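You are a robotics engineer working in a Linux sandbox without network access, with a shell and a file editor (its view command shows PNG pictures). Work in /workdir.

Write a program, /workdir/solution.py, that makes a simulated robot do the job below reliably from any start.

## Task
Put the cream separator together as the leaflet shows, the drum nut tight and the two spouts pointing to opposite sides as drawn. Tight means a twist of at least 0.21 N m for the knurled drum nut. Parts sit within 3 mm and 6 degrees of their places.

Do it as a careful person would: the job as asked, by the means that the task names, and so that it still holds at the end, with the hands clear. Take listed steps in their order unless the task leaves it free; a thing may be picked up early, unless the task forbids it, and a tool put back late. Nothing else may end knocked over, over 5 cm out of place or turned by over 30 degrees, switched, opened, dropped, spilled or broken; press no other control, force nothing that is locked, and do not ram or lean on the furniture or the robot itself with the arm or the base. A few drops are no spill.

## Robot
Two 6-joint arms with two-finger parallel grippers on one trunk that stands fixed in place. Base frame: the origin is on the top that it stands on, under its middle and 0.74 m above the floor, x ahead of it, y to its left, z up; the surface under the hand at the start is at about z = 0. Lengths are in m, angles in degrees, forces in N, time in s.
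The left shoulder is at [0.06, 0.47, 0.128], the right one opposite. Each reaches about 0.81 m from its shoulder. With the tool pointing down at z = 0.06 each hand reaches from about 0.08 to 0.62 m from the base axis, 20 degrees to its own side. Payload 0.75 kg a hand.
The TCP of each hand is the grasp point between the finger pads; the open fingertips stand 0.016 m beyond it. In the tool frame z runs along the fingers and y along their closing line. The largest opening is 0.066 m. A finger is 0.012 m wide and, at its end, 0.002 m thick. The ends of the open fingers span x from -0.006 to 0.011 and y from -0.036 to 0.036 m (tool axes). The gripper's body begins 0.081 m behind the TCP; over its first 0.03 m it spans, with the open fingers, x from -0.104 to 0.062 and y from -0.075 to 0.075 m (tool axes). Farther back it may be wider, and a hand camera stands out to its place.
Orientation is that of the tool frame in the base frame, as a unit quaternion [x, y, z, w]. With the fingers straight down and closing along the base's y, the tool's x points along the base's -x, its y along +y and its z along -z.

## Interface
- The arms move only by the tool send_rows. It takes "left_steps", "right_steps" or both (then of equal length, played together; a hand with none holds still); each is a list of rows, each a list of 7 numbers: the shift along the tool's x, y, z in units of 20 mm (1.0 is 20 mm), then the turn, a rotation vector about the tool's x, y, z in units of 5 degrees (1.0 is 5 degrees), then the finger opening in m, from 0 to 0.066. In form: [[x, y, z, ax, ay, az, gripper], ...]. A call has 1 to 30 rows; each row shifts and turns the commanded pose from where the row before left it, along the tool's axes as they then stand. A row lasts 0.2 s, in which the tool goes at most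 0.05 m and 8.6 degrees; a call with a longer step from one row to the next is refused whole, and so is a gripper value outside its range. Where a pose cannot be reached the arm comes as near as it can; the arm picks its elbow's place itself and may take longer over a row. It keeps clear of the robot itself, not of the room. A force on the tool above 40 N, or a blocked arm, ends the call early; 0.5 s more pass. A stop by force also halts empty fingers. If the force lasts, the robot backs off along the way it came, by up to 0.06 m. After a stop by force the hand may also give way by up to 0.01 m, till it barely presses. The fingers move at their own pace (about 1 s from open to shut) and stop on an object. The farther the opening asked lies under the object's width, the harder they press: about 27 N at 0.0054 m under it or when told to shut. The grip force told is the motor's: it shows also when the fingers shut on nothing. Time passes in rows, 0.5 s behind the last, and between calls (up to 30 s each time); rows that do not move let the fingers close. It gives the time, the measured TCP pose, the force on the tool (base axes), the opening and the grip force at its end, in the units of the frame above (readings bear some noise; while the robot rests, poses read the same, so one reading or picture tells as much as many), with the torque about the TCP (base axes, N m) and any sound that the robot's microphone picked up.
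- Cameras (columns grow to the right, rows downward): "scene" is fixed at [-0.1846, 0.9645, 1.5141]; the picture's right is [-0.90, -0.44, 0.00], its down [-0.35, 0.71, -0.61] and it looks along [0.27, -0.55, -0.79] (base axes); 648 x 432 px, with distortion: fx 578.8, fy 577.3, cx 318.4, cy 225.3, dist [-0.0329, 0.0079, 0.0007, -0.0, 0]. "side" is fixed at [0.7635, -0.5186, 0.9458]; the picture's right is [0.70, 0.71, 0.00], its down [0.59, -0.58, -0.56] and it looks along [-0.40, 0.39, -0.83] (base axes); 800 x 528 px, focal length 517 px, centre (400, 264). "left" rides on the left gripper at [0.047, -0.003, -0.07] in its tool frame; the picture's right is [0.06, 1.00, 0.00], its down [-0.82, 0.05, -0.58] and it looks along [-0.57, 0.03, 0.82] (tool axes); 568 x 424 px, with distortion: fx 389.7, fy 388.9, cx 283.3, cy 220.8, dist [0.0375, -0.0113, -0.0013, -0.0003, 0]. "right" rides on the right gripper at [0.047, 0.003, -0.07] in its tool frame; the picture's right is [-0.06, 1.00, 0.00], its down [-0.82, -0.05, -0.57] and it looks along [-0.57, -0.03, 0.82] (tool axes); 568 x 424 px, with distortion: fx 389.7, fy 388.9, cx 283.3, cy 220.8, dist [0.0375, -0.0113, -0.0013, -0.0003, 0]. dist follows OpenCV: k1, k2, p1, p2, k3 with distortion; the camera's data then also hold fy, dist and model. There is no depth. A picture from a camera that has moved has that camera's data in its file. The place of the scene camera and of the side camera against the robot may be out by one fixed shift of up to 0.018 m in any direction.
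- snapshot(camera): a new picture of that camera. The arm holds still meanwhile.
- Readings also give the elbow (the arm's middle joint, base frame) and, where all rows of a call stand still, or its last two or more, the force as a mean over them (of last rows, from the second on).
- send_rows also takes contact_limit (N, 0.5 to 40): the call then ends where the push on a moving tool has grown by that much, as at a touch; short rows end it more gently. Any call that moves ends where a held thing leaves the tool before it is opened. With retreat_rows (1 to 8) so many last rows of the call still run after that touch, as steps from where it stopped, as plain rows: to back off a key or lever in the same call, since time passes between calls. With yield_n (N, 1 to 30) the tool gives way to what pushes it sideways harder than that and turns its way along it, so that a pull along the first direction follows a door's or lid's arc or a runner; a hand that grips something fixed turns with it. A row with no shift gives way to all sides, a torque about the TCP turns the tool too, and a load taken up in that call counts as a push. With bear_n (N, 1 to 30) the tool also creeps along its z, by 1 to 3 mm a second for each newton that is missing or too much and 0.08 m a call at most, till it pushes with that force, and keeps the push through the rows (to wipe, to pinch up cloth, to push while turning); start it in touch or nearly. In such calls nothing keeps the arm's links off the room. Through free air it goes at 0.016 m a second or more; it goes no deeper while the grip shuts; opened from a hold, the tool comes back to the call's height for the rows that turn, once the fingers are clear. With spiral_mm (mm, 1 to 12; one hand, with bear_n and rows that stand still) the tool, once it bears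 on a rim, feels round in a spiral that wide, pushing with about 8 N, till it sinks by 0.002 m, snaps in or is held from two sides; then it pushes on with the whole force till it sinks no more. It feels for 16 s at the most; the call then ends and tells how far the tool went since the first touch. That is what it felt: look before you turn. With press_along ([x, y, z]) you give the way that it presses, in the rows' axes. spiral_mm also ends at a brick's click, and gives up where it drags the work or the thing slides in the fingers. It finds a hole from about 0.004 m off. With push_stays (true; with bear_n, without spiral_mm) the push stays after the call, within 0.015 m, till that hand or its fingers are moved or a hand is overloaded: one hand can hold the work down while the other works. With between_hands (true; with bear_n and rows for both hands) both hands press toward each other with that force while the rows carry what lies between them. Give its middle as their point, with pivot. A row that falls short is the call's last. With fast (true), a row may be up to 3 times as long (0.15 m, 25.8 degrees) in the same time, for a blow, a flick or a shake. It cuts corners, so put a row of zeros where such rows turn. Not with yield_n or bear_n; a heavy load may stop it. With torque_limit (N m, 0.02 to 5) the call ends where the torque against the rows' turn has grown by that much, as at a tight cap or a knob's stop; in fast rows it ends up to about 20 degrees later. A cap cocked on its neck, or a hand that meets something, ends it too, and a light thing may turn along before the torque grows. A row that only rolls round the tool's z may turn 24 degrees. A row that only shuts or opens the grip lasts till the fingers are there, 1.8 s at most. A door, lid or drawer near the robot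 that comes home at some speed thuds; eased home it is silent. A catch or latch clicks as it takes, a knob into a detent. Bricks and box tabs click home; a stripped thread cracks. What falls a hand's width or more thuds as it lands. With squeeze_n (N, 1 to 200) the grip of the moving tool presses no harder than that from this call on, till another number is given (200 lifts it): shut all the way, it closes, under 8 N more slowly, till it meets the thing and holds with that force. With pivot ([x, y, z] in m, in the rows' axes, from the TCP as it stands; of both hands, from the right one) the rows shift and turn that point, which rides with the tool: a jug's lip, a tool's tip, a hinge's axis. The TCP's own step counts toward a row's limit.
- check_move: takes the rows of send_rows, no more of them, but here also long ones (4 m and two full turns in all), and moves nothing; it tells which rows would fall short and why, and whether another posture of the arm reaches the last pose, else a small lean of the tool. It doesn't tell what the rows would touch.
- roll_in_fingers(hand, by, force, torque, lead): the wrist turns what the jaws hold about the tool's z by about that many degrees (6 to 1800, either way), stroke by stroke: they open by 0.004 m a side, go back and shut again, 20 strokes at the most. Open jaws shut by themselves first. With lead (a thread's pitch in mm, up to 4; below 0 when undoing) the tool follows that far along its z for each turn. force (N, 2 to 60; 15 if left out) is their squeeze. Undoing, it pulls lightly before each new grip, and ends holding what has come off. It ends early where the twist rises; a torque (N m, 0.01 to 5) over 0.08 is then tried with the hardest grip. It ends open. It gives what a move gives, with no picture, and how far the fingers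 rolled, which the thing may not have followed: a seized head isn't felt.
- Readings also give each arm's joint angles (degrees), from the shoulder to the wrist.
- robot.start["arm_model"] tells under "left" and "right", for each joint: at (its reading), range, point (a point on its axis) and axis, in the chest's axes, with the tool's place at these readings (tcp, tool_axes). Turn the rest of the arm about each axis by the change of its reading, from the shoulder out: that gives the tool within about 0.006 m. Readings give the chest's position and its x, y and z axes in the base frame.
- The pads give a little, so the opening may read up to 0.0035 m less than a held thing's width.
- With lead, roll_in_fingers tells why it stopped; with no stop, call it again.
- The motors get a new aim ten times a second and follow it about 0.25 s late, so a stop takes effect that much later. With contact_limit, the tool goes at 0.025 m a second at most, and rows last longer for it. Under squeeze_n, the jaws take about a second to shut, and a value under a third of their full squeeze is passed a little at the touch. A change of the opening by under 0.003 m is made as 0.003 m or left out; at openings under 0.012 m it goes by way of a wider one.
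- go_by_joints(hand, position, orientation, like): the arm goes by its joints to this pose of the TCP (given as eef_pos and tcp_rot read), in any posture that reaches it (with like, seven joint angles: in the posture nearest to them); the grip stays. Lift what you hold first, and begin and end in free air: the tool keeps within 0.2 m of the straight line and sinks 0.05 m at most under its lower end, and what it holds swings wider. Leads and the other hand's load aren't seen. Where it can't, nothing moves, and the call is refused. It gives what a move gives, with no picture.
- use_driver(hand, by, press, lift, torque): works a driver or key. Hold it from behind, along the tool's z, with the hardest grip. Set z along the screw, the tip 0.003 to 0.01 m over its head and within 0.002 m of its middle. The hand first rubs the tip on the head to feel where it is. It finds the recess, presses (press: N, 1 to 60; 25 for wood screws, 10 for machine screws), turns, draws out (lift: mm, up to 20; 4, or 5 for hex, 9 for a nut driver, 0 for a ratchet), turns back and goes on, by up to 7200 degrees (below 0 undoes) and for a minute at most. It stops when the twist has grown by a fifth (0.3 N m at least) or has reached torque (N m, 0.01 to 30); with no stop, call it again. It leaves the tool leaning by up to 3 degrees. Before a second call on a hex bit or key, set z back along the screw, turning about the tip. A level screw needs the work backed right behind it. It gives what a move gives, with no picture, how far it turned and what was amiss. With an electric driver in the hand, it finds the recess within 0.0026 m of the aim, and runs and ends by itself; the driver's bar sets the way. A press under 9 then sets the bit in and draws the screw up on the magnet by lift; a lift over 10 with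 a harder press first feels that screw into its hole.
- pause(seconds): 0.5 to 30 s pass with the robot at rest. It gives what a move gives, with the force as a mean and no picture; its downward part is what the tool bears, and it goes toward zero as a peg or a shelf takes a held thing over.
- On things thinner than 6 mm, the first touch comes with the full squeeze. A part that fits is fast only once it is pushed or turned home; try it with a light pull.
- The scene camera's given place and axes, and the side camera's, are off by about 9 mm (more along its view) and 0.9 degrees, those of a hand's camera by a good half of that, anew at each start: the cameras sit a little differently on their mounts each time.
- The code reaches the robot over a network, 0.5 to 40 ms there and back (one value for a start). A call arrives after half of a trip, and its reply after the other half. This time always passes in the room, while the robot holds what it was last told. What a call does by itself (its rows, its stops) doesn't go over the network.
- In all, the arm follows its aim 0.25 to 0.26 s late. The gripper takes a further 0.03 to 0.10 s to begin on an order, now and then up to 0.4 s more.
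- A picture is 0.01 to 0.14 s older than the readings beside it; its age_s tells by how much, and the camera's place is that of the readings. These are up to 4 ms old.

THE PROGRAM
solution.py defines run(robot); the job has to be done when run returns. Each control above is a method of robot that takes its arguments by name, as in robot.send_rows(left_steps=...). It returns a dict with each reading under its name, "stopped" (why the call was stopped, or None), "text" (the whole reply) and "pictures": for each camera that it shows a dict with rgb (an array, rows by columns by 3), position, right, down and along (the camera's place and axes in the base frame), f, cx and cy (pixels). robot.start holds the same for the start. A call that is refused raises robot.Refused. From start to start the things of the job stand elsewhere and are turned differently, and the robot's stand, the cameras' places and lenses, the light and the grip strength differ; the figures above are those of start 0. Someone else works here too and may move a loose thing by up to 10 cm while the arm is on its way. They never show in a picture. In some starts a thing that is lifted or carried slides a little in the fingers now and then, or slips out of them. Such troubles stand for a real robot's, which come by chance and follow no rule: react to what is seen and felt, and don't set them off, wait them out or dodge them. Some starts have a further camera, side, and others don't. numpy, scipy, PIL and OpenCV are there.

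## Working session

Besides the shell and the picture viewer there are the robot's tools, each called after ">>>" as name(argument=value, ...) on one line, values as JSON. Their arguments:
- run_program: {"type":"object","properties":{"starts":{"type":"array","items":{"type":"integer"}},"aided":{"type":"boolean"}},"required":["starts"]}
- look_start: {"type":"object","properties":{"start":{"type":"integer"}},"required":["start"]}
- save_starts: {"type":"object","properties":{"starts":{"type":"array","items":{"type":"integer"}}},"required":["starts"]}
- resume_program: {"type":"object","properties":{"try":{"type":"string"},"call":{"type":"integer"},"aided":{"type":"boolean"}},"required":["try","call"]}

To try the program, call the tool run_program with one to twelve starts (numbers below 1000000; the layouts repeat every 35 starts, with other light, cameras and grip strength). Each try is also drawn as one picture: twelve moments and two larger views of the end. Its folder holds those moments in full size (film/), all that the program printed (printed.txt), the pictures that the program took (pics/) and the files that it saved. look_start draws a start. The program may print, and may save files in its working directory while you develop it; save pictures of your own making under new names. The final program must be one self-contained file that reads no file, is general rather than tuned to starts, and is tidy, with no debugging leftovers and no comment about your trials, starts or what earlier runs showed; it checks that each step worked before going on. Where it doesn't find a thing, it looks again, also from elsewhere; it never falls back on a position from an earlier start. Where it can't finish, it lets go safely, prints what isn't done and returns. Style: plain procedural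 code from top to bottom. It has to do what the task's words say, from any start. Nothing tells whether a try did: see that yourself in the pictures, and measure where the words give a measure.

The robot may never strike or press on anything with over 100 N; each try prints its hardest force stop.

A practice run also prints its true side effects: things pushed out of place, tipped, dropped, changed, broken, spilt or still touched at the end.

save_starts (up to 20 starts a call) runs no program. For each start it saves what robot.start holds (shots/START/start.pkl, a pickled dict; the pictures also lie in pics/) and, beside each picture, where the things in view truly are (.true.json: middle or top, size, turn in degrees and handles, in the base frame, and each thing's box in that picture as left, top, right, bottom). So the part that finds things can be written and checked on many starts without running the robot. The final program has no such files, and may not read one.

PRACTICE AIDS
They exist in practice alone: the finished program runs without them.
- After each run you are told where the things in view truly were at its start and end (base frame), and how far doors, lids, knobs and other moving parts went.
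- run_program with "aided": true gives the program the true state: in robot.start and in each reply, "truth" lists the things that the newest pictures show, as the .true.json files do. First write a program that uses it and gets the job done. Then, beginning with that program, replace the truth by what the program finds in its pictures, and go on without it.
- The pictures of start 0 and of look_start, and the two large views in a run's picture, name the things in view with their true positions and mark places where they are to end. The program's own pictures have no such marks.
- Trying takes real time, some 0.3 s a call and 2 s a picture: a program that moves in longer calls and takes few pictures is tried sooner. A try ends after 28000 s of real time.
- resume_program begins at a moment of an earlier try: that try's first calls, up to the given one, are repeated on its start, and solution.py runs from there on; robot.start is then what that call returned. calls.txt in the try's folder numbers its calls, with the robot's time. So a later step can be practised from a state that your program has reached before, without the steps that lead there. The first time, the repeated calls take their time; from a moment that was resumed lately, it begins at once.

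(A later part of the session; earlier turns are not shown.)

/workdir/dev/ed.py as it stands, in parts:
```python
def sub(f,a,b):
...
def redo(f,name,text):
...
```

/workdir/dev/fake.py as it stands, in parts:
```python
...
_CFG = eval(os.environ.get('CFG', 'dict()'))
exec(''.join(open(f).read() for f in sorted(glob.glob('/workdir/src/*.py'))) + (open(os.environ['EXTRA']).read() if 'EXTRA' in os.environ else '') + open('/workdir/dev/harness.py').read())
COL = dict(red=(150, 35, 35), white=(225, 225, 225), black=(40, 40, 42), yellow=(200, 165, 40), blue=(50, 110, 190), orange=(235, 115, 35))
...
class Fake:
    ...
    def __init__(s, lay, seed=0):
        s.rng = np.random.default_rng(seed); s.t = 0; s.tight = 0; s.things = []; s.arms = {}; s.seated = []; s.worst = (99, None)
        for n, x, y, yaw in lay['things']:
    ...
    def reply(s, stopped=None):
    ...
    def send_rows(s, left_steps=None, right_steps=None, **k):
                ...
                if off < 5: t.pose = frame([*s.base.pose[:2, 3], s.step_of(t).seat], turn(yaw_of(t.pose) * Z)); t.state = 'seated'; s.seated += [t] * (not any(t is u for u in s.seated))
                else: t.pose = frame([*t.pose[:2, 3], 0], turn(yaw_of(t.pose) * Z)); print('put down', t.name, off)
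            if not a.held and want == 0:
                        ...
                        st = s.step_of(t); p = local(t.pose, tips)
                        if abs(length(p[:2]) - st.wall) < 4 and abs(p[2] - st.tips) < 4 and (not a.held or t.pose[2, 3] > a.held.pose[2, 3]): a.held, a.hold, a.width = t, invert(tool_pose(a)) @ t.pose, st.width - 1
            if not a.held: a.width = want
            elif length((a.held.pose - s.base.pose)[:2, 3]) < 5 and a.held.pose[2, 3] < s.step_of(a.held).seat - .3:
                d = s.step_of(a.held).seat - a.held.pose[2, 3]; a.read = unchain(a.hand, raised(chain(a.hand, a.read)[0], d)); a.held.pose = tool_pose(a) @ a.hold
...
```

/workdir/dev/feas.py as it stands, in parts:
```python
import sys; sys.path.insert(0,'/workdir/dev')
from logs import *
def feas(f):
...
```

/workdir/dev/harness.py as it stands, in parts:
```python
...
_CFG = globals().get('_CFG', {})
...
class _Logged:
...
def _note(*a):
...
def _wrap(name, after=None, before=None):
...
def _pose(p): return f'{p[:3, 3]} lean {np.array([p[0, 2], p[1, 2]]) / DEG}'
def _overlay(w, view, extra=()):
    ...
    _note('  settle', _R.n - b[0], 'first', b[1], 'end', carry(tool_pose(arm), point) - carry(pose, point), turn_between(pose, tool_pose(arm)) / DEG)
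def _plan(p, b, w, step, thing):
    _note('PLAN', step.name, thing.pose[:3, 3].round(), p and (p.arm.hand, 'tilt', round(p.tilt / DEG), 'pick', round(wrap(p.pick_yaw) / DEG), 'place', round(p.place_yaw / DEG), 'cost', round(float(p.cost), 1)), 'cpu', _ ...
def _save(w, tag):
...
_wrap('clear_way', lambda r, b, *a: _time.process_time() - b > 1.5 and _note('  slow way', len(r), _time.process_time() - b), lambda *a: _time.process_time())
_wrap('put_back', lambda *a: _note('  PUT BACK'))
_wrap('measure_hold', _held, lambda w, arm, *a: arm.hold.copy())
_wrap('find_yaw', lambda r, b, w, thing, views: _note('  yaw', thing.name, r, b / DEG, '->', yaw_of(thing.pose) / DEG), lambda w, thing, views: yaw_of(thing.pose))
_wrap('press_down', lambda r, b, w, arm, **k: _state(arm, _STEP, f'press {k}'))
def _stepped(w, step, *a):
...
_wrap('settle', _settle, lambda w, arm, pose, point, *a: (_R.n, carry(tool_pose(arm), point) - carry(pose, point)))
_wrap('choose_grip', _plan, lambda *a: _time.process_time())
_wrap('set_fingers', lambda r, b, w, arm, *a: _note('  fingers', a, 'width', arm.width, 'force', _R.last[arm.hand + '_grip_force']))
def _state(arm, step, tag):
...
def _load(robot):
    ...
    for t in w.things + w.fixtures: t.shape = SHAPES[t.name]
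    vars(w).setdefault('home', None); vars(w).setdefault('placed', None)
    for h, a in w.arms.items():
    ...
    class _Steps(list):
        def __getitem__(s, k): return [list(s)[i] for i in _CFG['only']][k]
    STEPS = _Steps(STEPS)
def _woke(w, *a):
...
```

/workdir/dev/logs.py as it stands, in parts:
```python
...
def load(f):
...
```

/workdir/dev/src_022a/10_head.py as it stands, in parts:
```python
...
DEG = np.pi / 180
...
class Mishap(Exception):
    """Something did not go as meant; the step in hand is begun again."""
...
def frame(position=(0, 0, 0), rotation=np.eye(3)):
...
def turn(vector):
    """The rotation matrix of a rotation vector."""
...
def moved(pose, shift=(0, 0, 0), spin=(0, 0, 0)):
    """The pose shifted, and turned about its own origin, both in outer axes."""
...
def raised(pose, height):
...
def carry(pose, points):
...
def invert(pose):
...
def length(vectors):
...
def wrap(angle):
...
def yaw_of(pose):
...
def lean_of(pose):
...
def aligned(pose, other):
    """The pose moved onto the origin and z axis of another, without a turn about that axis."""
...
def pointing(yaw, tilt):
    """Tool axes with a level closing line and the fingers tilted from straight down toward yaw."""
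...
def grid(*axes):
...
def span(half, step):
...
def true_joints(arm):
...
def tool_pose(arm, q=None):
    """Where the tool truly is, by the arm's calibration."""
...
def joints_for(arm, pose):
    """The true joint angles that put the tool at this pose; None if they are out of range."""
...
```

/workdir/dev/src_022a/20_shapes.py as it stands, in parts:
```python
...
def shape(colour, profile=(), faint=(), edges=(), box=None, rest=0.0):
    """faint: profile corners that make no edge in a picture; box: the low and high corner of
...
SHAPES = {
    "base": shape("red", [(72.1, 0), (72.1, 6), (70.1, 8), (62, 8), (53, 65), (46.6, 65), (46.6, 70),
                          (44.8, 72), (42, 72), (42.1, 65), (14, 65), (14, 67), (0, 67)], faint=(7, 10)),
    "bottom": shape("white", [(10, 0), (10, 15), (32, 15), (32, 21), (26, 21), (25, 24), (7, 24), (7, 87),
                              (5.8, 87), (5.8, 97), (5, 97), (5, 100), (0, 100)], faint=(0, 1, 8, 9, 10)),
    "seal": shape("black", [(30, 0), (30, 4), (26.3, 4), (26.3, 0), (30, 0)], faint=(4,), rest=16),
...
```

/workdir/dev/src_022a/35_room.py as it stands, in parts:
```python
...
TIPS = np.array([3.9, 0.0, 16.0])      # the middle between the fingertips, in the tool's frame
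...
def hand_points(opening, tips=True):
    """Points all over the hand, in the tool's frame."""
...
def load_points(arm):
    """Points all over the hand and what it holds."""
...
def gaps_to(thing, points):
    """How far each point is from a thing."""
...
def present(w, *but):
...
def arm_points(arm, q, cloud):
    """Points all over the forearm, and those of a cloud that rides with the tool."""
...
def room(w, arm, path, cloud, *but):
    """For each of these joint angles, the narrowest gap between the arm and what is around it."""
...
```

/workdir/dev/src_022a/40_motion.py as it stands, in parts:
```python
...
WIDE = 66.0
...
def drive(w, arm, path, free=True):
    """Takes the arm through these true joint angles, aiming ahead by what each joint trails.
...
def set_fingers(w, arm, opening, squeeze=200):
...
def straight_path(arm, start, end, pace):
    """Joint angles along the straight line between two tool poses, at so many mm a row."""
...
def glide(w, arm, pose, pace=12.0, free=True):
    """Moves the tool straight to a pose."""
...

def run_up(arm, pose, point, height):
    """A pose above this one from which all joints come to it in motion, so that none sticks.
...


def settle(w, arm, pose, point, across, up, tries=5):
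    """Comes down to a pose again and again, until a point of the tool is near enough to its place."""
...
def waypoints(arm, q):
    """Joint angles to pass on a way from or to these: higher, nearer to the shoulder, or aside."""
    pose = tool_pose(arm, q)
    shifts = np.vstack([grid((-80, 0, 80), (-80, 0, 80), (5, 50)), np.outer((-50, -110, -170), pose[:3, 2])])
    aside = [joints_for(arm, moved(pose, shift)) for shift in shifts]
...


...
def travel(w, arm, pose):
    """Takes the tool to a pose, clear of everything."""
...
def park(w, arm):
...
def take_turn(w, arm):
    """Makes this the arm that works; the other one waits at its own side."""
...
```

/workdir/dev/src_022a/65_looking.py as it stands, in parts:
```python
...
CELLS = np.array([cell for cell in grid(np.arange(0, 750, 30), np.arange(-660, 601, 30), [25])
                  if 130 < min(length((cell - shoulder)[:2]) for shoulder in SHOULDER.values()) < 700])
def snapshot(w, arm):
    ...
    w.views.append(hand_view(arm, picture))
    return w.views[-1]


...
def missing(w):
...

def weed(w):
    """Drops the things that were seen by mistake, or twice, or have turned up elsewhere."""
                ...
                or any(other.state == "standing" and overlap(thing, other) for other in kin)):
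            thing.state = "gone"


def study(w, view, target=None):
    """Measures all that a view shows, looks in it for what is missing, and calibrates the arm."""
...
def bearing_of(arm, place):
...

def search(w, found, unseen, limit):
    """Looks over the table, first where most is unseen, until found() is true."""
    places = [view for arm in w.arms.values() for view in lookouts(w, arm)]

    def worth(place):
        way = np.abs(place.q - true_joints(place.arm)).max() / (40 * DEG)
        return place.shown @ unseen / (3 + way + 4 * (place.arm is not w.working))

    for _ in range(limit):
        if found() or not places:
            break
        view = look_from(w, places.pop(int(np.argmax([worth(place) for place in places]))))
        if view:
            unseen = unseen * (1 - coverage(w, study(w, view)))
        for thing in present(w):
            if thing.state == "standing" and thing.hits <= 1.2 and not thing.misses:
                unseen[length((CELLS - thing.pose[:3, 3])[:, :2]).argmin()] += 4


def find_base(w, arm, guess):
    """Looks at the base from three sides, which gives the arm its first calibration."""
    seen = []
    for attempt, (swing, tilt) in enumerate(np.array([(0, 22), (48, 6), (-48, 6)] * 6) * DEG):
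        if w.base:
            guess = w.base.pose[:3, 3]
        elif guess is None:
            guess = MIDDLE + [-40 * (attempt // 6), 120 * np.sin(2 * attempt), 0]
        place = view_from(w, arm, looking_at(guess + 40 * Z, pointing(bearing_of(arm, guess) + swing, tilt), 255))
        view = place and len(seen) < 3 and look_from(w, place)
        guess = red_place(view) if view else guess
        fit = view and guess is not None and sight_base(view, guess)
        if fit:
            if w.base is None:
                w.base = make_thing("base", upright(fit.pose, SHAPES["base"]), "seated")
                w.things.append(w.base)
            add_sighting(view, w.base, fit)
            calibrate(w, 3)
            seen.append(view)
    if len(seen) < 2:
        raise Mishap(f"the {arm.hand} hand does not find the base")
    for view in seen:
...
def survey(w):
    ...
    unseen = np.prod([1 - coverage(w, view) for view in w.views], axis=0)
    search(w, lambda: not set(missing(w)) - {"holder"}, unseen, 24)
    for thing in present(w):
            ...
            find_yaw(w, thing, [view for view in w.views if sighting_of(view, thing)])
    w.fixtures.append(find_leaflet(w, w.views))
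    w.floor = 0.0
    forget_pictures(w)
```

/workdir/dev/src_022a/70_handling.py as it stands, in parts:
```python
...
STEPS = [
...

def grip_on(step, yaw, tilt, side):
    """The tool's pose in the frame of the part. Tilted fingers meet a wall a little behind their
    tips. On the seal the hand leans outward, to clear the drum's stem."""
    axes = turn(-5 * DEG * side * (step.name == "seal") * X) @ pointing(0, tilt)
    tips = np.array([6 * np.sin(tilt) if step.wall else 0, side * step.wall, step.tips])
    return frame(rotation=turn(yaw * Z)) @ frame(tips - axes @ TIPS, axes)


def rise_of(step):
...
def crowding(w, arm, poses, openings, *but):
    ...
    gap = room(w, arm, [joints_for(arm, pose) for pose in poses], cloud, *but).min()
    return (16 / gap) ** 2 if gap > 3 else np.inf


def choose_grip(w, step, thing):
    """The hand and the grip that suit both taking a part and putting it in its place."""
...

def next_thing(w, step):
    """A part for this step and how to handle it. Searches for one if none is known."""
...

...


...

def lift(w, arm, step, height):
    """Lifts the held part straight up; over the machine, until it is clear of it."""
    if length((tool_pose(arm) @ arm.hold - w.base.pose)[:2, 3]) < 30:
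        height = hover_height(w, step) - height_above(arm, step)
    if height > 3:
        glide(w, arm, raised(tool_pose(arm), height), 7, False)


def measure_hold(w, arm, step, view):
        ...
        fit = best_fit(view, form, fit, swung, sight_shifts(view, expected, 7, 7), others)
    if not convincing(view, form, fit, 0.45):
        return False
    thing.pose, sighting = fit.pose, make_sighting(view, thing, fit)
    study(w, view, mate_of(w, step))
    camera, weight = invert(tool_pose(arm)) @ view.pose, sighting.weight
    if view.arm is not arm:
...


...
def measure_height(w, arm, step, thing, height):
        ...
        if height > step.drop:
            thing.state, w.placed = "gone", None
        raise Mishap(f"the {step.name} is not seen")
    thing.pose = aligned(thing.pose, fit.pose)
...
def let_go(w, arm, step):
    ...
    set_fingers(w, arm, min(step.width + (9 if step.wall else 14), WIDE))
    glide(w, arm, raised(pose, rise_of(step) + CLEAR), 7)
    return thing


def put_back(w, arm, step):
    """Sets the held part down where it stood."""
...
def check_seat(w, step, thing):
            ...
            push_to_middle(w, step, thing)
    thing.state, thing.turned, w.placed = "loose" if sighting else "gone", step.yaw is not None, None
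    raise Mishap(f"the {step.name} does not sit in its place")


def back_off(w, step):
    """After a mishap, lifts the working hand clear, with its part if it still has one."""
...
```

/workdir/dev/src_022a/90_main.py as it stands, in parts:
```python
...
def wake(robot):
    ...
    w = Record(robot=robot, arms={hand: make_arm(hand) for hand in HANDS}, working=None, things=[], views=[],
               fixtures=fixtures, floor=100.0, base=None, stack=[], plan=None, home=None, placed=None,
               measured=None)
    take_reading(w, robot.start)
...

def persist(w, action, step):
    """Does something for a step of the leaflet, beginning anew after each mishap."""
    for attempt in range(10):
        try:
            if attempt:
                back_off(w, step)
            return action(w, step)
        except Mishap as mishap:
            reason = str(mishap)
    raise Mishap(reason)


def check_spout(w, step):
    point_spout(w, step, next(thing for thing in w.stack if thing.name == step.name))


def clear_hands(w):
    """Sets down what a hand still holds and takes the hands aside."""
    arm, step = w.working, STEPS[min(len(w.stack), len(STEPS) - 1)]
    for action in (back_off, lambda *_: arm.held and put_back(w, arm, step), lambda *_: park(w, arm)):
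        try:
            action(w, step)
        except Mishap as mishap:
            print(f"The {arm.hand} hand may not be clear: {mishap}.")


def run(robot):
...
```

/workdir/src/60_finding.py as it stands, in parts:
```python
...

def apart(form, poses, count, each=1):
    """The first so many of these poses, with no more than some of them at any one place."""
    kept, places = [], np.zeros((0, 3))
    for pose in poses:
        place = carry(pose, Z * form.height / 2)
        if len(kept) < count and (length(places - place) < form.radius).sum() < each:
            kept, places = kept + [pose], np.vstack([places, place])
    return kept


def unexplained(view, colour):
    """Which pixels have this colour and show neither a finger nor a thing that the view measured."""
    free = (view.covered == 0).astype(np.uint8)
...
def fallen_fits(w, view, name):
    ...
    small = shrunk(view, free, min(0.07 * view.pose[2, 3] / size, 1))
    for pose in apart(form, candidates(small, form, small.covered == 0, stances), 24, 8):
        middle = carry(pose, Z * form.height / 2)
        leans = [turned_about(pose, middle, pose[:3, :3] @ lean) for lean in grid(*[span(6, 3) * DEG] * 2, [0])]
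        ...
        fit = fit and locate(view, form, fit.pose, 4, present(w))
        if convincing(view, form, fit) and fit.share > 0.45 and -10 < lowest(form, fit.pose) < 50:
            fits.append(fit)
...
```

```bash
cd /workdir; cat > /tmp/e.py <<'E'
import sys; sys.path.insert(0,'/workdir/dev')
from ed import *
F='src/60_finding.py'
redo(F,'apart','''
def apart(form, poses, count, each=1):
    """The first so many of these poses, with no more than some of them at any one place."""
    kept, places = [], np.zeros((0, 3))
    for pose in poses:
        place = carry(pose, Z * form.height / 2)
        if (length(places - place) < form.radius).sum() < each:
            kept, places = kept + [pose], np.vstack([places, place])
        if len(kept) == count:
            break
    return kept
''')
sub(F,'''    for pose in apart(form, candidates(small, form, small.covered == 0, stances), 24, 8):
''','''    poses = (pose for pose in candidates(small, form, small.covered == 0, stances)
             if gaps_to(w.leaflet, np.linspace(carry(pose, Z * form.height / 2), view.pose[:3, 3], 30)).min() > 0)
    for pose in apart(form, poses, 24, 8):
''')
sub(F,"if convincing(view, form, fit) and fit.share > 0.45 and -10","if convincing(view, form, fit, 0.6) and fit.share > 0.45 and -10")

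F='src/65_looking.py'
sub(F,'''            thing.state = "gone"


def study(''','''            forget(w, thing)


def study(''')
sub(F,'''def weed(w):''','''def forget(w, thing):
    """Notes that a thing has left its place. What it was laid out on stays behind."""
    if thing.state != "standing" or thing.hits > 1.2:
        w.last_seen[thing.name] = thing.pose[:3, 3] * [1, 1, 0]
        if thing.state == "standing" and thing.shape.rest:
            stand = "seal stand" if thing.name == "seal" else "peg"
            w.fixtures.append(make_thing(stand, frame(w.last_seen[thing.name])))
    thing.state = "gone"


def weed(w):''')
redo(F,'search','''
def search(w, found, unseen, limit):
    """Looks over the table, first where most is unseen, until found is true of a view."""
    places = [view for arm in w.arms.values() for view in lookouts(w, arm)]

    def worth(place):
        way = np.abs(place.q - true_joints(place.arm)).max() / (40 * DEG)
        return place.shown @ unseen / (3 + way + 4 * (place.arm is not w.working))

    for _ in range(min(limit, len(places))):
        view = look_from(w, places.pop(int(np.argmax([worth(place) for place in places]))))
        if view and found(study(w, view)):
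            return
        unseen = unseen * (1 - coverage(w, view)) if view else unseen
        for thing in present(w):
            if thing.state == "standing" and thing.hits <= 1.2 and not thing.misses:
                unseen[length((CELLS - thing.pose[:3, 3])[:, :2]).argmin()] += 4


def sight_fallen(w, view, name):
    """Looks in a view for a part that lies anyhow, and makes sure of it from another side."""
    form, fits = SHAPES[name], fallen_fits(w, view, name)
    if not fits:
        return
    thing, scored = make_thing(name, fits[0].pose, "loose"), []
    offset = thing.pose[:3, 3] - view.pose[:3, 3]
    yaw = np.arctan2(offset[1], offset[0])
    yaw += 50 * DEG * np.sign(wrap(bearing_of(view.arm, thing.pose[:3, 3]) - yaw))
    try:
        second = study(w, look_closely(w, view.arm, thing, yaw, 0, back=20))
    except Mishap:
        return
    for fit in fits:
        again = locate(second, form, fit.pose, 11, present(w))
        if (convincing(second, form, again, 0.6) and again.share > 0.45 and again.pose[:3, 2] @ fit.pose[:3, 2] > 0.99
                and length((again.pose - fit.pose)[:3, 3]) < 12):
            scored.append((merit(fit) + merit(again), again.pose))
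    if scored and name in missing(w):
        thing.pose = max(scored, key=lambda entry: entry[0])[1]
        if not any(length((other.pose - thing.pose)[:3, 3]) < 8 for other in present(w)):
            w.things.append(thing)


def find_again(w, name, limit):
    """Searches for a part that has fallen or was moved, first around where it was last."""
    def found(view):
        if name in missing(w):
            sight_fallen(w, view, name)
        return name not in missing(w)

    way = length((CELLS - w.last_seen.get(name, MIDDLE))[:, :2])
    search(w, found, 0.02 + np.exp(-(way / 110) ** 2), limit)
''')
sub(F,"search(w, lambda: not set(missing(w))","search(w, lambda view: not set(missing(w))")
sub(F,"    w.fixtures.append(find_leaflet(w, w.views))\n    w.floor = 0.0\n","    w.leaflet, w.floor = find_leaflet(w, w.views), 0.0\n    w.fixtures.append(w.leaflet)\n")

F='src/70_handling.py'
redo(F,'grip_on','''
def grip_on(step, yaw, tilt, side):
    """The tool's pose in the frame of the part. Tilted fingers meet it a little behind their
    tips. On the seal the hand leans outward, to clear the drum's stem."""
    axes = turn(-5 * DEG * side * (step.name == "seal") * X) @ pointing(0, tilt)
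    tips = np.array([(6 if step.wall else 3) * np.sin(tilt), side * step.wall, step.tips])
    return frame(rotation=turn(yaw * Z)) @ frame(tips - axes @ TIPS, axes)
''')
redo(F,'rise_of','''
def rise_of(step, thing=None):
    """From how far above the fingers come down on a part."""
    aslant = 0.0 if thing is None else np.sin(lean_of(thing.pose))
    return SHAPES[step.name].height - step.tips + 10 + 20 * aslant


def shortfall(step, thing):
    """By how much what a part lies on keeps the fingertips from going as low as they should."""
    ground = lowest(thing.shape, thing.pose)
    return max(ground - carry(thing.pose, Z * step.tips)[2], 0) if ground < 10 else 0.0
''')
sub(F,"    return (16 / gap) ** 2 if gap > 3 else np.inf","    return (16 / gap) ** 2 if gap > 2 else np.inf")
redo(F,'choose_grip','''
def taking(arm, step, thing, yaw, tilt, side):
    """A way to take a part. It costs more the more the hand leans, above all along its closing line."""
    grip = grip_on(step, yaw, tilt, side)
    poses = [raised(thing.pose @ grip, shortfall(step, thing) + height) for height in (0, rise_of(step, thing))]
    lean, slope = np.pi - lean_of(poses[0]), poses[0][2, 1]
    cost = strain(arm, poses) + (lean / (34 * DEG)) ** 2 + (tilt / (34 * DEG)) ** 2 + (slope / 0.1) ** 2
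    return Record(arm=arm, yaw=yaw, tilt=tilt, grip=grip, poses=poses, cost=cost + 0.5 * (arm is not thing.worker),
                  crowding=None)


def placing(w, arm, step, yaw, tilt, side):
    """A way to put a part in its place."""
    hover = max(hover_height(w, step), step.drop + rise_of(step) + CLEAR)
    poses = [seat_of(w, step, swing, height) @ grip_on(step, yaw, tilt, side)
             for swing in {-step.stroke / 2, 0, step.stroke / 2} for height in (step.drop, hover)]
    return Record(yaw=yaw, poses=poses, cost=strain(arm, poses), crowding=None)


def cheapest_plan(w, step, thing, options):
    """A plan from the best of these pairs of a way to take a part and a way to place it, if any."""
    best = (np.inf, None, None)
    for cost, pick, place in sorted([(pick.cost + place.cost + 0.5 * (pick.arm is not w.working), pick, place)
                                     for pick, place in options], key=lambda option: option[0]):
        if cost >= best[0]:
            break
        if pick.crowding is None:
            fingers = carry(pick.poses[0], hand_points(step.opening, False))
            own = gaps_to(thing, np.vstack([fingers, fingers + 10 * Z])).min()
            pick.crowding = crowding(w, pick.arm, pick.poses, (step.opening, step.width), thing) if own > 1 else np.inf
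        if place.crowding is None:
            place.crowding = crowding(w, pick.arm, place.poses, [step.width + 9], thing)
        best = min(best, (cost + pick.crowding + place.crowding, pick, place), key=lambda option: option[0])
    cost, pick, place = best
    return pick and Record(step=step, thing=thing, arm=pick.arm, tilt=pick.tilt, grip=pick.grip, cost=cost, tries=0,
                           aside=not place.poses, place_yaw=place.yaw, seat_yaw=place.yaw - pick.yaw)


def plan_step(w, step, thing):
    """The hand and the grip that suit both taking a part and putting it in its place."""
    options = []
    for arm in w.arms.values():
        yaws = bearing_of(arm, w.base.pose[:3, 3]) + span(70, 10) * DEG
        for tilt, side in grid(np.arange(0, 50, 7) * DEG, (-1, 1) if step.wall else [0]):
            places = [placing(w, arm, step, yaw, tilt, side) for yaw in yaws]
            if step.yaw is None:
                picks = [taking(arm, step, thing, yaw, tilt, side)
                         for yaw in span(180, 90 if thing.turned else 15) * DEG]
                options += [(pick, place) for pick in picks for place in places]
            else:
                options += [(taking(arm, step, thing, place.yaw - step.yaw - yaw_of(w.base.pose), tilt, side), place)
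                            for place in places]
    return None if shortfall(step, thing) > 2.5 else cheapest_plan(w, step, thing, options)


def plan_aside(w, thing):
    """The hand and the grip that suit taking a part and standing it up at another spot."""
    step = next(step for step in STEPS if step.name == thing.name)
    anywhere = Record(yaw=0.0, poses=[], cost=0.0, crowding=0.0)
    options = [(taking(arm, step, thing, yaw, tilt, side), anywhere)
               for tilt, side in grid(span(63, 7) * DEG, (-1, 1) if step.wall else [0])
               if carry(grip_on(step, 0, tilt, side), hand_points(0, False))[:, 2].min() + thing.shape.rest > 8
               for arm in w.arms.values() for yaw in span(180, 15) * DEG]
    return cheapest_plan(w, step, thing, options)
''')
sub(F,"cost=cost + 0.5 * (arm is not thing.worker),\n                  crowding=None)","cost=cost, crowding=None)")
redo(F,'next_thing','''
def next_plan(w, step):
    """How to get on with a step: by fetching a part for it, or else by first standing that part, or
    one that is in its way, at another spot."""
    def laid_out():
        return [thing for thing in present(w) if thing.state in ("standing", "loose") and thing.name != "holder"]

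    if step.name in missing(w):
        find_again(w, step.name, 3 if any(thing.name == step.name for thing in laid_out()) else 30)
    parts = sorted([thing for thing in laid_out() if thing.name == step.name],
                   key=lambda thing: (thing.state != "loose", thing.misses, -min(thing.hits, 1.5), thing.pose[0, 3]))
    if not parts:
        raise Mishap(f"the {step.name} is not found")
    for thing in parts:
        if step.yaw is not None and not thing.turned:
            read_yaw(w, thing)
        plan = plan_step(w, step, thing) or (thing.state == "loose" and plan_aside(w, thing))
        if plan:
            return plan
    for thing in sorted(laid_out(), key=lambda thing: length((thing.pose - parts[0].pose)[:2, 3]))[:3]:
        plan = plan_aside(w, thing)
        if plan:
            return plan
    raise Mishap(f"the {step.name} is out of reach")
''')
redo(F,'pick_up','''
def pick_up(w, plan):
    """Fetches a part by this plan."""
    arm, step, thing, w.plan = take_turn(w, plan.arm), plan.step, plan.thing, plan
    if w.measured is not arm and not plan.aside:
        measure_anew(w, look_closely(w, arm, mate_of(w, step), plan.place_yaw, plan.tilt), mate_of(w, step))
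        w.measured = arm
    (x, y, z), yaw = -(thing.pose @ plan.grip)[:3, 0], yaw_of(thing.pose)
    view = look_closely(w, arm, thing, np.arctan2(y, x), max(np.arcsin(z), 0))
    if not measure_anew(w, view, thing):
        forget(w, thing)
        study(w, view)
        raise Mishap(f"the {step.name} is not where it was")
    if step.yaw is not None and find_yaw(w, thing, [view]) and abs(wrap(yaw_of(thing.pose) - yaw)) > 8 * DEG:
        raise Mishap(f"the {step.name} has been turned")
    arm.opening = step.opening
    travel(w, arm, run_up(arm, thing.pose @ plan.grip, TIPS, shortfall(step, thing) + rise_of(step, thing)))
    if not measure_anew(w, snapshot(w, arm), thing):
        thing.misses += 1
        raise Mishap(f"the {step.name} is not where it was")
    pose = raised(thing.pose @ plan.grip, shortfall(step, thing))
    glide(w, arm, pose, 5)
    if tool_pose(arm)[2, 3] > pose[2, 3] + 7:
        raise Mishap(f"the fingers came down on the {step.name}")
    settle(w, arm, pose, TIPS, 1.0, 1.0 + shortfall(step, thing), 3)
    if shortfall(step, thing) > 2.5:
        press_down(w, arm, rows=5, bear_n=2)
    hold = invert(tool_pose(arm)) @ thing.pose
    set_fingers(w, arm, 0, step.squeeze)
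    if not gripping(arm, step):
        raise Mishap(f"the fingers did not get the {step.name}")
    forget(w, thing)
    arm.held = make_thing(step.name, thing.pose.copy(), "held")
    arm.hold = moved(hold, Y * (invert(plan.grip) - hold)[1, 3])
    arm.unsure = grip_spread(arm, 0.6, np.array([3 if step.wall else 1, 1.5, 1]) * DEG)
    w.things.append(arm.held)
    lift(w, arm, step, 28)
''')
sub(F,'''    if length((tool_pose(arm) @ arm.hold - w.base.pose)[:2, 3]) < 30:
''','''    if over_machine(w, arm):
''')
sub(F,'''def lift(w''','''def over_machine(w, arm):
    return length((tool_pose(arm) @ arm.hold - w.base.pose)[:2, 3]) < 20


def lift(w''')
sub(F,"    study(w, view, mate_of(w, step))\n    camera, weight","    study(w, view, None if w.plan.aside else mate_of(w, step))\n    camera, weight")
redo(F,'bring','''
def hold_at(w, arm, step, pose):
    """Brings the held part to a pose in free air and measures how it sits in the hand."""
    for _ in range(3):
        travel(w, arm, pose @ invert(arm.hold))
        if not measure_hold(w, arm, step, snapshot(w, arm)):
            raise Mishap(f"the {step.name} is not seen in the hand")
        if step.name == "seal":
            return count_as_fallen(w, arm, step)
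        if lean_of(arm.held.pose) < 2 * DEG:
            return


def bring(w, arm, step):
    """Brings the held part to just above where it begins to be guided."""
    hover = hover_height(w, step)
    hold_at(w, arm, step, seat_of(w, step, w.plan.seat_yaw, hover))
    if step.name == "bottom" or (w.plan.tries > 1 and step.name != "seal"):
        look_from_aside(w, arm, step)
    over, entry = holding_at(w, arm, step, hover - 3), holding_at(w, arm, step, step.entry + 3)
    start = run_up(arm, entry, arm.hold[:3, 3], 9)
    drive(w, arm, straight_path(arm, tool_pose(arm), over, 5) + straight_path(arm, over, start, 10)
          + straight_path(arm, start, entry, 3.5))
    settle(w, arm, entry, arm.hold[:3, 3], 0.5, 2.0)
''')
redo(F,'put_back','''
def extent(thing):
    """How far from its origin a thing, or the rack under it, may take up the table."""
    form = thing.shape
    return (form.radius + 66 * ("spout" in thing.name) + 30 * ("disc" in thing.name or thing.name == "peg")
            + form.height * np.sin(lean_of(thing.pose)))


def free_spots(w, thing):
    """Where a part can be stood, each with a cost: on a bare peg for a disc, else on the table."""
    if "disc" in thing.name:
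        return [(0.0, peg.pose[:3, 3] + Z * thing.shape.rest) for peg in w.fixtures
                if peg.name == "peg" and not any(overlap(peg, other) for other in present(w, thing))]
    spots = CELLS[(CELLS[:, 0] < w.leaflet.pose[0, 3] - 130) & (length(CELLS - MIDDLE) < 330)] * [1, 1, 0]
    gaps = np.min([length((spots - other.pose[:3, 3])[:, :2]) - extent(other)
                   for other in present(w, thing) + w.fixtures], axis=0) - extent(make_thing(thing.name, frame()))
    costs = (50 / np.maximum(gaps, 1)) ** 2 + (length(spots - MIDDLE) / 150) ** 2
    return [(costs[index], spots[index]) for index in np.argsort(costs)[:25] if gaps[index] > 8]


def put_down(w, arm):
    """Stands the held part at a free spot, a spout turned the way that it is to point."""
    step, ways = w.plan.step, []
    for cost, spot in free_spots(w, arm.held):
        for yaw in span(180, 20) * DEG:
            pose = frame(spot, turn(yaw * Z)) @ invert(arm.hold)
            askew = 0.0 if step.yaw is None else wrap(yaw - step.yaw) / (20 * DEG)
            ways.append((arm, cost + askew ** 2, [raised(pose, rise_of(step) + CLEAR), pose, pose]))
    spot = easiest(w, ways, step.width + 14)[1][-1] @ arm.hold
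    hold_at(w, arm, step, raised(spot, 35))
    pose = spot @ invert(arm.hold)
    glide(w, arm, raised(pose, 3), 5)
    press_down(w, arm, rows=5, bear_n=2)
    thing = let_go(w, arm, step)
    thing.pose, thing.turned = spot, step.yaw is not None
''')
sub(F,'''    if not convincing(view, form, fit, 0.45):
        return None
    thing.pose = aligned(seat, fit.pose)''','''    if not convincing(view, form, fit, 0.45) or (step.name == "disc" and fit.pose[2, 3] < step.seat - 2.3):
        return None
    thing.pose = aligned(seat, fit.pose)''')
sub(F,'''    thing.state, thing.turned, w.placed = "loose" if sighting else "gone", step.yaw is not None, None
''','''    thing.turned, w.placed = step.yaw is not None, None
    if not sighting:
        forget(w, thing)
''')
sub(F,'''            thing.state, w.placed = "gone", None
''','''            forget(w, thing)
            w.placed = None
''')
redo(F,'back_off','''
def back_off(w):
    """After a mishap, lifts the working hand clear, with its part if it still has one. A part that
    has slipped out over the machine is looked for in its place first."""
    arm, step = w.working, w.plan.step
    if arm.held and not gripping(arm, step):
        arm.held.pose = tool_pose(arm) @ arm.hold
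        if over_machine(w, arm) and not w.plan.aside:
            w.placed = arm.held
        else:
            forget(w, arm.held)
            arm.held = None
    if arm.held and arm.held is w.placed:
        let_go(w, arm, step)
    elif arm.held:
        lift(w, arm, step, 10)
    elif arm.opening < WIDE:
        set_fingers(w, arm, max(arm.opening, step.opening))
        glide(w, arm, raised(tool_pose(arm), rise_of(step)), 6, False)
''')
redo(F,'set_in','''
def fetch(w, step):
    """Gets a part for this step into a hand. One that has not gone in at three tries is taken anew."""
    for _ in range(4):
        if not w.working.held:
            pick_up(w, next_plan(w, step))
        if not w.plan.aside and w.plan.tries < 3:
            return w.working
        put_down(w, w.working)
    raise Mishap(f"the {step.name} cannot be taken the right way")


def set_in(w, step):
    """Fetches a part and lets it go in its place, the nut at the start of its thread."""
    arm = fetch(w, step)
    w.plan.tries += 1
    bring(w, arm, step)
    if not put_in(w, arm, step):
        raise Mishap(f"the {step.name} does not go in")
    w.placed = arm.held
    if step.name == "nut":
        swing(w, arm, step, invert(arm.hold), height_above(arm, step) - 0.5, 0, -step.stroke / 2)
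    let_go(w, arm, step)
''')
F='src/90_main.py'
sub(F,'''               fixtures=fixtures, floor=100.0, base=None, stack=[], plan=None, home=None, placed=None,
               measured=None)''','''               fixtures=fixtures, floor=100.0, base=None, leaflet=None, last_seen={}, stack=[], plan=None,
               placed=None, measured=None)''')
sub(F,"            if attempt:\n                back_off(w, step)","            if attempt and w.plan:\n                back_off(w)")
redo(F,'clear_hands','''
def clear_hands(w):
    """Sets down what a hand still holds and takes the hands aside."""
    arm = w.working
    for action in (lambda: w.plan and back_off(w), lambda: arm.held and put_down(w, arm), lambda: park(w, arm)):
        try:
            action()
        except Mishap as mishap:
            print(f"The {arm.hand} hand may not be clear: {mishap}.")
''')
H='dev/harness.py'
sub(H,"""    _note('PLAN', step.name, thing.pose[:3, 3].round(), p and (p.arm.hand, 'tilt', round(p.tilt / DEG), 'pick', round(wrap(p.pick_yaw) / DEG), 'place', round(p.place_yaw / DEG), 'cost', round(float(p.cost), 1)), 'cpu', _time.process_time() - b)""",
"""    _note('PLAN', step.name, thing.state, thing.pose[:3, 3].round(), 'lean', round(lean_of(thing.pose) / DEG), p and (p.arm.hand, 'ASIDE' * p.aside, 'tilt', round(p.tilt / DEG), 'place', round(p.place_yaw / DEG), 'cost', round(float(p.cost), 1)), 'cpu', _time.process_time() - b)""")
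sub(H,"def _plan(p, b, w, step, thing):","def _plan(p, b, w, step, thing, options):")
sub(H,"_wrap('choose_grip', _plan","_wrap('cheapest_plan', _plan")
sub(H,"_wrap('put_back', lambda *a: _note('  PUT BACK'))","""_wrap('put_down', lambda r, b, w, arm: _note('  PUT DOWN', w.things[-1].name, w.things[-1].pose[:3, 3].round()))
_wrap('fallen_fits', lambda r, b, w, v, name: _note('  FALLEN?', name, v.n, len(r), *[f'{f.pose[:3, 3].round()} {f.pose[:3, 2]} q{f.quality:.2f}' for f in r[:1]], 'cpu', _time.process_time() - b), lambda *a: _time.process_time())
def _fallen(r, b, w, v, name):
    t = w.things[-1]
    if len(w.things) > b and t.state == 'loose': _note('  FALLEN', name, _pose(t.pose), 'axis', t.pose[:3, 2], 'low', lowest(t.shape, t.pose)); _overlay(w, w.views[-1], [(t.shape, t.pose, 'fallen', (255, 0, 255), t)])
_wrap('sight_fallen', _fallen, lambda w, *a: len(w.things))""")
sub(H,"_wrap('press_down', lambda r, b, w, arm, **k: _state(arm, _STEP, f'press {k}'))","_wrap('press_down', lambda r, b, w, arm, **k: _state(arm, _STEP, f'press {k}') if arm.held and not w.plan.aside else _note('  state press', carry(tool_pose(arm), TIPS)))")
sub(H,"vars(w).setdefault('home', None);","vars(w).setdefault('last_seen', {}); vars(w).setdefault('leaflet', [t for t in w.fixtures if t.name == 'leaflet'][0]);")
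sub(H,"    STEPS = _Steps(STEPS)","    STEPS = _Steps(STEPS)")
sub('dev/logs.py',"    return w\ndef revive","    vars(w).setdefault('last_seen', {}); vars(w).setdefault('leaflet', [t for t in w.fixtures if t.name == 'leaflet'][0])\n    return w\ndef revive")
sub('dev/feas.py',"choose_grip(","plan_step(")
open('/workdir/dev/e3.py','w').write('''def persist(w, action, step):
    for attempt in range(_CFG.get('tries', 5)):
        try:
            if attempt and w.plan:
                _save(w, 'mishap'); back_off(w)
            return action(w, step)
        except Mishap as mishap:
            reason = str(mishap)
            if 'not found' in reason: break
    _save(w, 'giveup')
    raise Mishap(reason)
_search = search
def search(w, found, unseen, limit): _search(w, found, unseen, limit if not w.floor == 0 else min(limit, _CFG.get('views', 8)))
''')
E
python /tmp/e.py; (time EXTRA=/workdir/dev/e3.py CFG="dict(only=[0,1,2,3,11,12,13,14,15,16,17,18,19])" python dev/fake.py 16) > /tmp/f16.txt 2>&1 &
F=($(ls runs/*/ck/*survey.pkl)); python dev/feas.py ${F[@]:5:6} ${F[@]:18:1} ${F[@]:24:1} | sed -E 's/(top )?disc [lr] t35 c6.. \| //g'; wait; cat /tmp/f16.txt; grep -E 'MISHAP|PLAN|PUT|slow' /tmp/fake16/notes.txt | cut -c1-150 | tail -12
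```

```text
017_start16 [411. -75.] seal l t49 c15.1 | distributor l t42 c8.3 | top disc l t42 c6.4 | skim spout r t7 c18.1 | **float NONE [array([ 636., -354.])]**
017_start30 [411. -71.] seal l t49 c15.2 | skim spout r t7 c18.1
019_start10 [412. -74.] seal l t49 c15.6 | distributor r t35 c6.7 | disc l t35 c7.3 | skim spout r t7 c18.3
019_start3 [408.  31.] seal l t49 c15.3 | nut r t42 c9.5 | skim spout r t28 c43.9 | tap r t49 c6.6
019_start4 [414. -67.] seal r t49 c15.0 | skim spout r t7 c18.6
019_start5 [409. -70.] bottom l t49 c7.9 | seal l t49 c14.3 | skim spout r t7 c17.9 | float l t35 c7.7 | tap r t49 c6.4
020_start17 [407.  32.] seal r t49 c15.2 | skim spout r t28 c44.7 | **chamber NONE []** | float r t49 c6.6
020_start24 [413. -20.] seal r t49 c15.1 | skim spout r t21 c28.1 | float l t49 c28.1
Stopped, since a place is out of reach. Not done: float, bowl, tap.
The right hand may not be clear: a place is out of reach.
The right hand may not be clear: there is no clear way.
calls 276 t 461.2 cpu 79 steps 10
16 closest (2.5, 102)

real	1m12.290s
user	1m18.171s
sys	0m0.574s
235 388 PLAN cream spout standing [ 435. -197.    0.] lean 0 ('right', '', 'tilt', 14, 'place', 29, 'cost', 1.3) cpu 0.2
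251 413 PLAN chamber standing [ 238. -508.    0.] lean 0 ('right', '', 'tilt', 14, 'place', 69, 'cost', 1.0) cpu 0.23
267 440 PLAN float standing [ 639. -348.    0.] lean 0 None cpu 0.43
267 440 PLAN float standing [ 639. -348.    0.] lean 0 ('right', 'ASIDE', 'tilt', 0, 'place', 0, 'cost', 15.6) cpu 0.56
275 455 MISHAP there is no clear way
275 455 MISHAP a place is out of reach
275 455 MISHAP a place is out of reach
275 455 MISHAP a place is out of reach
275 455 MISHAP a place is out of reach
275 455 MISHAP a place is out of reach
275 455 MISHAP a place is out of reach
275 455 MISHAP there is no clear way
```

```bash
cd /workdir; grep -A14 'ASIDE' /tmp/fake16/notes.txt | cut -c1-220; cat > /tmp/t.py <<'E'
import sys; sys.path.insert(0,'/workdir/dev')
from logs import *
w=load(glob.glob('/tmp/fake16/ck/*mishap.pkl')[0]); arm=w.working; q=true_joints(arm); print(q/DEG, arm.offsets/DEG, tool_pose(arm)); cloud=load_points(arm)
for t in present(w,arm.held)+w.fixtures:
    g=gaps_to(t,arm_points(arm,q,cloud)).min()
    if g<40: print(t.name,t.pose[:3,3],g)
for p in waypoints(arm,q):
    print(tool_pose(arm,p)[:3,3].round(), room(w,arm,np.linspace(q,p,10),cloud).round())
E
python /tmp/t.py
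```

```text
267 440 PLAN float standing [ 639. -348.    0.] lean 0 ('right', 'ASIDE', 'tilt', 0, 'place', 0, 'cost', 15.6) cpu 0.56
270 448   view 270 right play [ 0.02 -0.01  0.01  0.04  0.03  0.03] float:0.95 tap:0.86 missed []
272 450   view 272 right play [ 0.02 -0.01  0.01  0.02  0.03 -0.  ] float:1.00 missed []
273 452   settle 0 first [-0.33  0.65 -0.78] end [-0.33  0.65 -0.78] [-0.03  0.06  0.02]
274 453   fingers (0, 15) width 15.0 force 0
275 455 CHECKPOINT hold10 cpu 74 03:45:21 MB 266
275 455 MISHAP there is no clear way
275 455 CHECKPOINT mishap cpu 75 03:45:23 MB 266
275 455 MISHAP a place is out of reach
275 455 CHECKPOINT mishap cpu 75 03:45:23 MB 266
275 455 MISHAP a place is out of reach
275 455 CHECKPOINT mishap cpu 75 03:45:23 MB 266
275 455 MISHAP a place is out of reach
275 455 CHECKPOINT mishap cpu 75 03:45:23 MB 266
275 455 MISHAP a place is out of reach
[ 11.85  58.69  26.36  -0.01  95.03 161.83] [-3.25  1.71 -2.69  0.4  -0.13  0.21] [[   0.87    0.5    -0.    635.04]
 [   0.5    -0.87   -0.   -349.61]
 [  -0.     -0.     -1.     57.93]
 [   0.      0.      0.      1.  ]]
tap [ 583.99 -348.32    0.  ] 16.393799
bowl [ 554.95 -502.87    0.  ] 39.0
bottom [412.24 -71.63  66.34] 39.5
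seal [412.01 -71.48  87.88] 39.8938
distributor [411.71 -71.07  90.41] 39.79535
disc [412.19 -71.64  94.32] 39.59845
top disc [412.   -71.57 122.72] 39.5
hood [412.14 -71.41  91.45] 39.5
nut [411.76 -71.41 154.39] 39.5
skim spout [412.13 -71.42  64.46] 39.5
cream spout [412.09 -71.38 124.74] 39.5
chamber [412.06 -71.5  170.58] 39.5
pole [0. 0. 0.] 39.5
leaflet [598. -70.   0.] 22.68071297845322
[ 608. -355.  109.] [11. 11. 10. 11.  9.  6.  2. -0. -4. -5.]
[ 453. -388.  109.] [11.  6. -4. -5. -5. -5. 14. 32. 34. 34.]
[ 335. -413.  109.] [11.  4. -5. -5. 10. 36. 38. 38. 36. 34.]
[ 590. -359.  159.] [11. 12. 12.  7.  2. -1.  8. 18. 30. 34.]
[ 453. -388.  159.] [11.  8. -5. -5.  3. 15. 33. 36. 40. 40.]
[ 335. -413.  159.] [11.  3. -5. 13. 34. 37. 40. 40. 40. 40.]
[ 566. -364.  209.] [11. 13.  8.  2.  9. 26. 34. 34. 34. 34.]
[ 453. -388.  209.] [11.  8. -5.  7. 26. 34. 34. 36. 40. 40.]
[ 335. -412.  209.] [11.  2.  4. 32. 34. 37. 40. 40. 40. 40.]
[ 536. -370.  259.] [11. 12.  4. 11. 34. 34. 34. 34. 34. 34.]
[ 453. -388.  259.] [11.  8. -3. 23. 34. 34. 34. 36. 40. 40.]
[ 335. -412.  259.] [11.  2. 16. 34. 34. 38. 40. 40. 40. 40.]
[ 490. -380.  319.] [11. 10.  5. 34. 34. 34. 34. 34. 35. 40.]
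[ 453. -388.  319.] [11.  8.  8. 34. 34. 34. 34. 36. 40. 40.]
[ 335. -412.  319.] [11.  2. 27. 34. 34. 37. 40. 40. 40. 40.]
[ 451. -388.  380.] [11. 10. 22. 34. 34. 34. 34. 37. 40. 40.]
[ 451. -388.  380.] [11. 10. 22. 34. 34. 34. 34. 37. 40. 40.]
[ 335. -412.  379.] [11.  2. 34. 34. 34. 37. 40. 40. 40. 40.]
[ 555. -430.   63.] [11.  5.  2.  3.  7. 10.  2.  0.  0.  0.]
[ 555. -430.  108.] [11.  8.  6.  9. 12. 14.  2.  0.  3.  6.]
[ 555. -350.   63.] [11.  9.  6.  1. -5. -5. -5. -5. -5. -5.]
[ 555. -350.  108.] [11. 10.  8.  0. -5. -5. -5. -5. -5. -5.]
[ 635. -430.   63.] [11.  9. 10. 13. 17. 23. 25. 19. 13.  6.]
```

```bash
cd /workdir; cat > /tmp/e.py <<'E'
import sys; sys.path.insert(0,'/workdir/dev')
from ed import *
F='src/70_handling.py'
sub(F,'''    for thing in sorted(laid_out(), key=lambda thing: length((thing.pose - parts[0].pose)[:2, 3]))[:3]:
        plan = plan_aside(w, thing)
        if plan:
            return plan
    raise Mishap(f"the {step.name} is out of reach")''','''    for thing in sorted(laid_out(), key=lambda thing: length((thing.pose - parts[0].pose)[:2, 3]))[1:4]:
        without = Record(**{**vars(w), "things": present(w, thing)})
        plan = plan_step(without, step, parts[0]) and plan_aside(w, thing)
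        if plan:
            return plan
    plan = plan_aside(w, parts[0])
    if not plan:
        raise Mishap(f"the {step.name} is out of reach")
    return plan''')
sub(F,"shortfall(step, thing) + height) for height in (0, rise_of(step, thing))]","shortfall(step, thing) + height)\n             for height in (0, max(rise_of(step, thing), 35))]")
sub(F,'''    if height > 3:
        glide(w, arm, raised(tool_pose(arm), height), 7, False)
''','''    rise(w, arm, tool_pose(arm), height)
''')
sub(F,"    glide(w, arm, raised(pose, rise_of(step) + CLEAR), 7)\n    return thing","    rise(w, arm, pose, rise_of(step) + CLEAR, True)\n    return thing")
sub(F,"        glide(w, arm, raised(tool_pose(arm), rise_of(step)), 6, False)","        rise(w, arm, tool_pose(arm), rise_of(step))")
F='src/40_motion.py'
sub(F,'''def run_up(''','''def rise(w, arm, pose, height, free=False):
    """Takes the tool straight up to so high above this pose, or as far as the arm reaches."""
    for height in np.arange(height, 3, -3):
        if joints_for(arm, raised(pose, height)) is not None:
            return glide(w, arm, raised(pose, height), 7, free)


def run_up(''')
sub(F,"    shifts = np.vstack([grid((-80, 0, 80), (-80, 0, 80), (5, 50)), np.outer((-50, -110, -170), pose[:3, 2])])",
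"    shifts = np.vstack([grid((-80, 0, 80), (-80, 0, 80), (5, 50)), grid((-35, 0, 35), (-35, 0, 35), [20]),\n                        np.outer((-50, -110, -170), pose[:3, 2])])")
H='dev/harness.py'
sub(H,"        def __getitem__(s, k): return [list(s)[i] for i in _CFG['only']][k]","        def __getitem__(s, k): return [list(s)[i] for i in _CFG['only']][k] if isinstance(k, slice) else list(s)[k]")
sub('dev/fake.py',"else: t.pose = frame([*t.pose[:2, 3], 0], turn(yaw_of(t.pose) * Z)); print('put down', t.name, off)","else: print('put down', t.name, t.pose[:3, 3], lean_of(t.pose) / DEG); t.pose = frame([*t.pose[:2, 3], 20.7 * ('disc' in t.name)], turn(yaw_of(t.pose) * Z))")
sub('dev/fake.py',"if abs(length(p[:2]) - st.wall) < 4 and abs(p[2] - st.tips) < 4 and","if abs(length(p[:2]) - st.wall) < 6 and abs(p[2] - st.tips) < 7 and")
sub('dev/fake.py',"            if not a.held: a.width = want\n","""            if a.held and a.held.name in s.drops and s.held_rows >= 10:
                t, a.held, a.width = a.held, None, 0; lean = s.drops.pop(t.name) * DEG; way = s.rng.uniform(0, 7); t.state = 'standing'
                for _ in range(999):
                    at = t.pose[:3, 3] * [1, 1, 0] + s.rng.normal(0, 60, 3) * [1, 1, 0]
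                    if all(length((at - u.pose[:3, 3])[:2]) > u.shape.radius + t.shape.radius + t.shape.height * np.sin(lean) + 5 for u in s.things if u is not t) and at[0] < 500: break
                p = frame(at, turn(lean * np.array([np.cos(way), np.sin(way), 0]))); t.pose = raised(p, -lowest(t.shape, p)); _note('FAKE DROP', t.name, t.pose[:3, 3], t.pose[:3, 2]); return s.reply('the held thing left the tool')
            s.held_rows = s.held_rows + 1 if a.held else 0
            if not a.held: a.width = want
""")
sub('dev/fake.py',"s.tight = 0;","s.tight = 0; s.held_rows = 0; s.drops = eval(os.environ.get('DROPS', '{}'));")
E
python /tmp/e.py; (time EXTRA=/workdir/dev/e3.py CFG="dict(only=[0,1,2,3,11,12,13,14,15,16,17,18,19])" python dev/fake.py 16) > /tmp/f16.txt 2>&1 &
(time DROPS="{'bottom':72,'seal':0,'distributor':74,'disc':0,'top disc':25,'hood':90,'nut':90,'skim spout':8,'float':90,'tap':85}" EXTRA=/workdir/dev/e3.py CFG="dict(only=[0,1,2,3,4,11,12,13,14,15,16,17,18,19])" python dev/fake.py 0) > /tmp/f0.txt 2>&1; wait; cat /tmp/f16.txt /tmp/f0.txt; grep -E 'MISHAP|PLAN|PUT|slow' /tmp/fake16/notes.txt | cut -c1-150 | tail -12;  grep -E 'MISHAP|PLAN|PUT|slow|FAKE|FALLEN' /tmp/fake0/notes.txt | cut -c1-150
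```

```text
put down tap [ 238.93 -180.19    2.29] 0.12563838887647305
The cream separator is put together.
calls 318 t 533.7 cpu 111 steps 13
16 closest (0.0, 286)

real	1m45.956s
user	1m50.785s
sys	0m0.418s
Stopped, since the bottom is not found. Not done: bottom, seal, distributor, disc, top disc, hood, nut, skim spout, cream spout, chamber, float, bowl, tap.
calls 81 t 117.6 cpu 115 steps 0
0 closest (7.4, 53)

real	2m5.766s
user	1m54.477s
sys	0m0.292s
197 324 PLAN skim spout standing [ 248. -240.    0.] lean 0 ('right', '', 'tilt', 7, 'place', -21, 'cost', 18.2) cpu 0.62
213 354 PLAN cream spout standing [ 435. -197.    0.] lean 0 ('right', '', 'tilt', 14, 'place', 29, 'cost', 1.3) cpu 0.2
229 378 PLAN chamber standing [ 238. -508.    0.] lean 0 ('right', '', 'tilt', 14, 'place', 69, 'cost', 1.0) cpu 0.26
245 406 PLAN float standing [ 639. -348.    0.] lean 0 None cpu 0.38
245 406 PLAN float standing [ 639. -348.    0.] lean 0 ('right', '', 'tilt', 21, 'place', 49, 'cost', 2.2) cpu 0.14
245 406 PLAN tap standing [ 583. -348.    0.] lean 0 ('right', 'ASIDE', 'tilt', 0, 'place', 0, 'cost', 0.3) cpu 0.05
258 428   PUT DOWN tap [ 240. -180.   -0.]
258 428 PLAN float standing [ 639. -349.    0.] lean 0 ('right', '', 'tilt', 21, 'place', 49, 'cost', 2.2) cpu 0.16
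266 440   slow way 20 1.85
275 455 PLAN bowl standing [ 555. -503.    0.] lean 0 ('right', '', 'tilt', 21, 'place', 19, 'cost', 1.2) cpu 0.11
291 482 PLAN tap loose [ 240. -180.   -0.] lean 0 ('right', '', 'tilt', 28, 'place', 49, 'cost', 2.5) cpu 0.03
299 494   slow way 18 2.25
44 66 PLAN bottom standing [ 164. -177.    0.] lean 0 ('right', '', 'tilt', 28, 'place', 52, 'cost', 2.3) cpu 0.04
54 80 FAKE DROP bottom [ 42.38 -27.89  25.8 ] [-0.87  0.39  0.31]
54 82 MISHAP the held thing left the tool
59 89   FALLEN? bottom 59 0 cpu 9.63
61 91   FALLEN? bottom 61 1 [ 341. -184.   83.] [ 0.68  0.08 -0.72] q0.67 cpu 12.89
65 95   FALLEN? bottom 65 0 cpu 6.97
67 97   FALLEN? bottom 67 0 cpu 15.16
69 100   FALLEN? bottom 69 1 [ 404. -223.  100.] [ 0.06 -0.25 -0.97] q0.69 cpu 11.59
73 105   FALLEN? bottom 73 0 cpu 9.56
76 109   FALLEN? bottom 76 0 cpu 9.28
78 111   FALLEN? bottom 78 4 [399.  70.  72.] [ 0.45 -0.55 -0.7 ] q0.78 cpu 9.51
80 114 MISHAP the bottom is not found
80 114 MISHAP the bottom is not found
```

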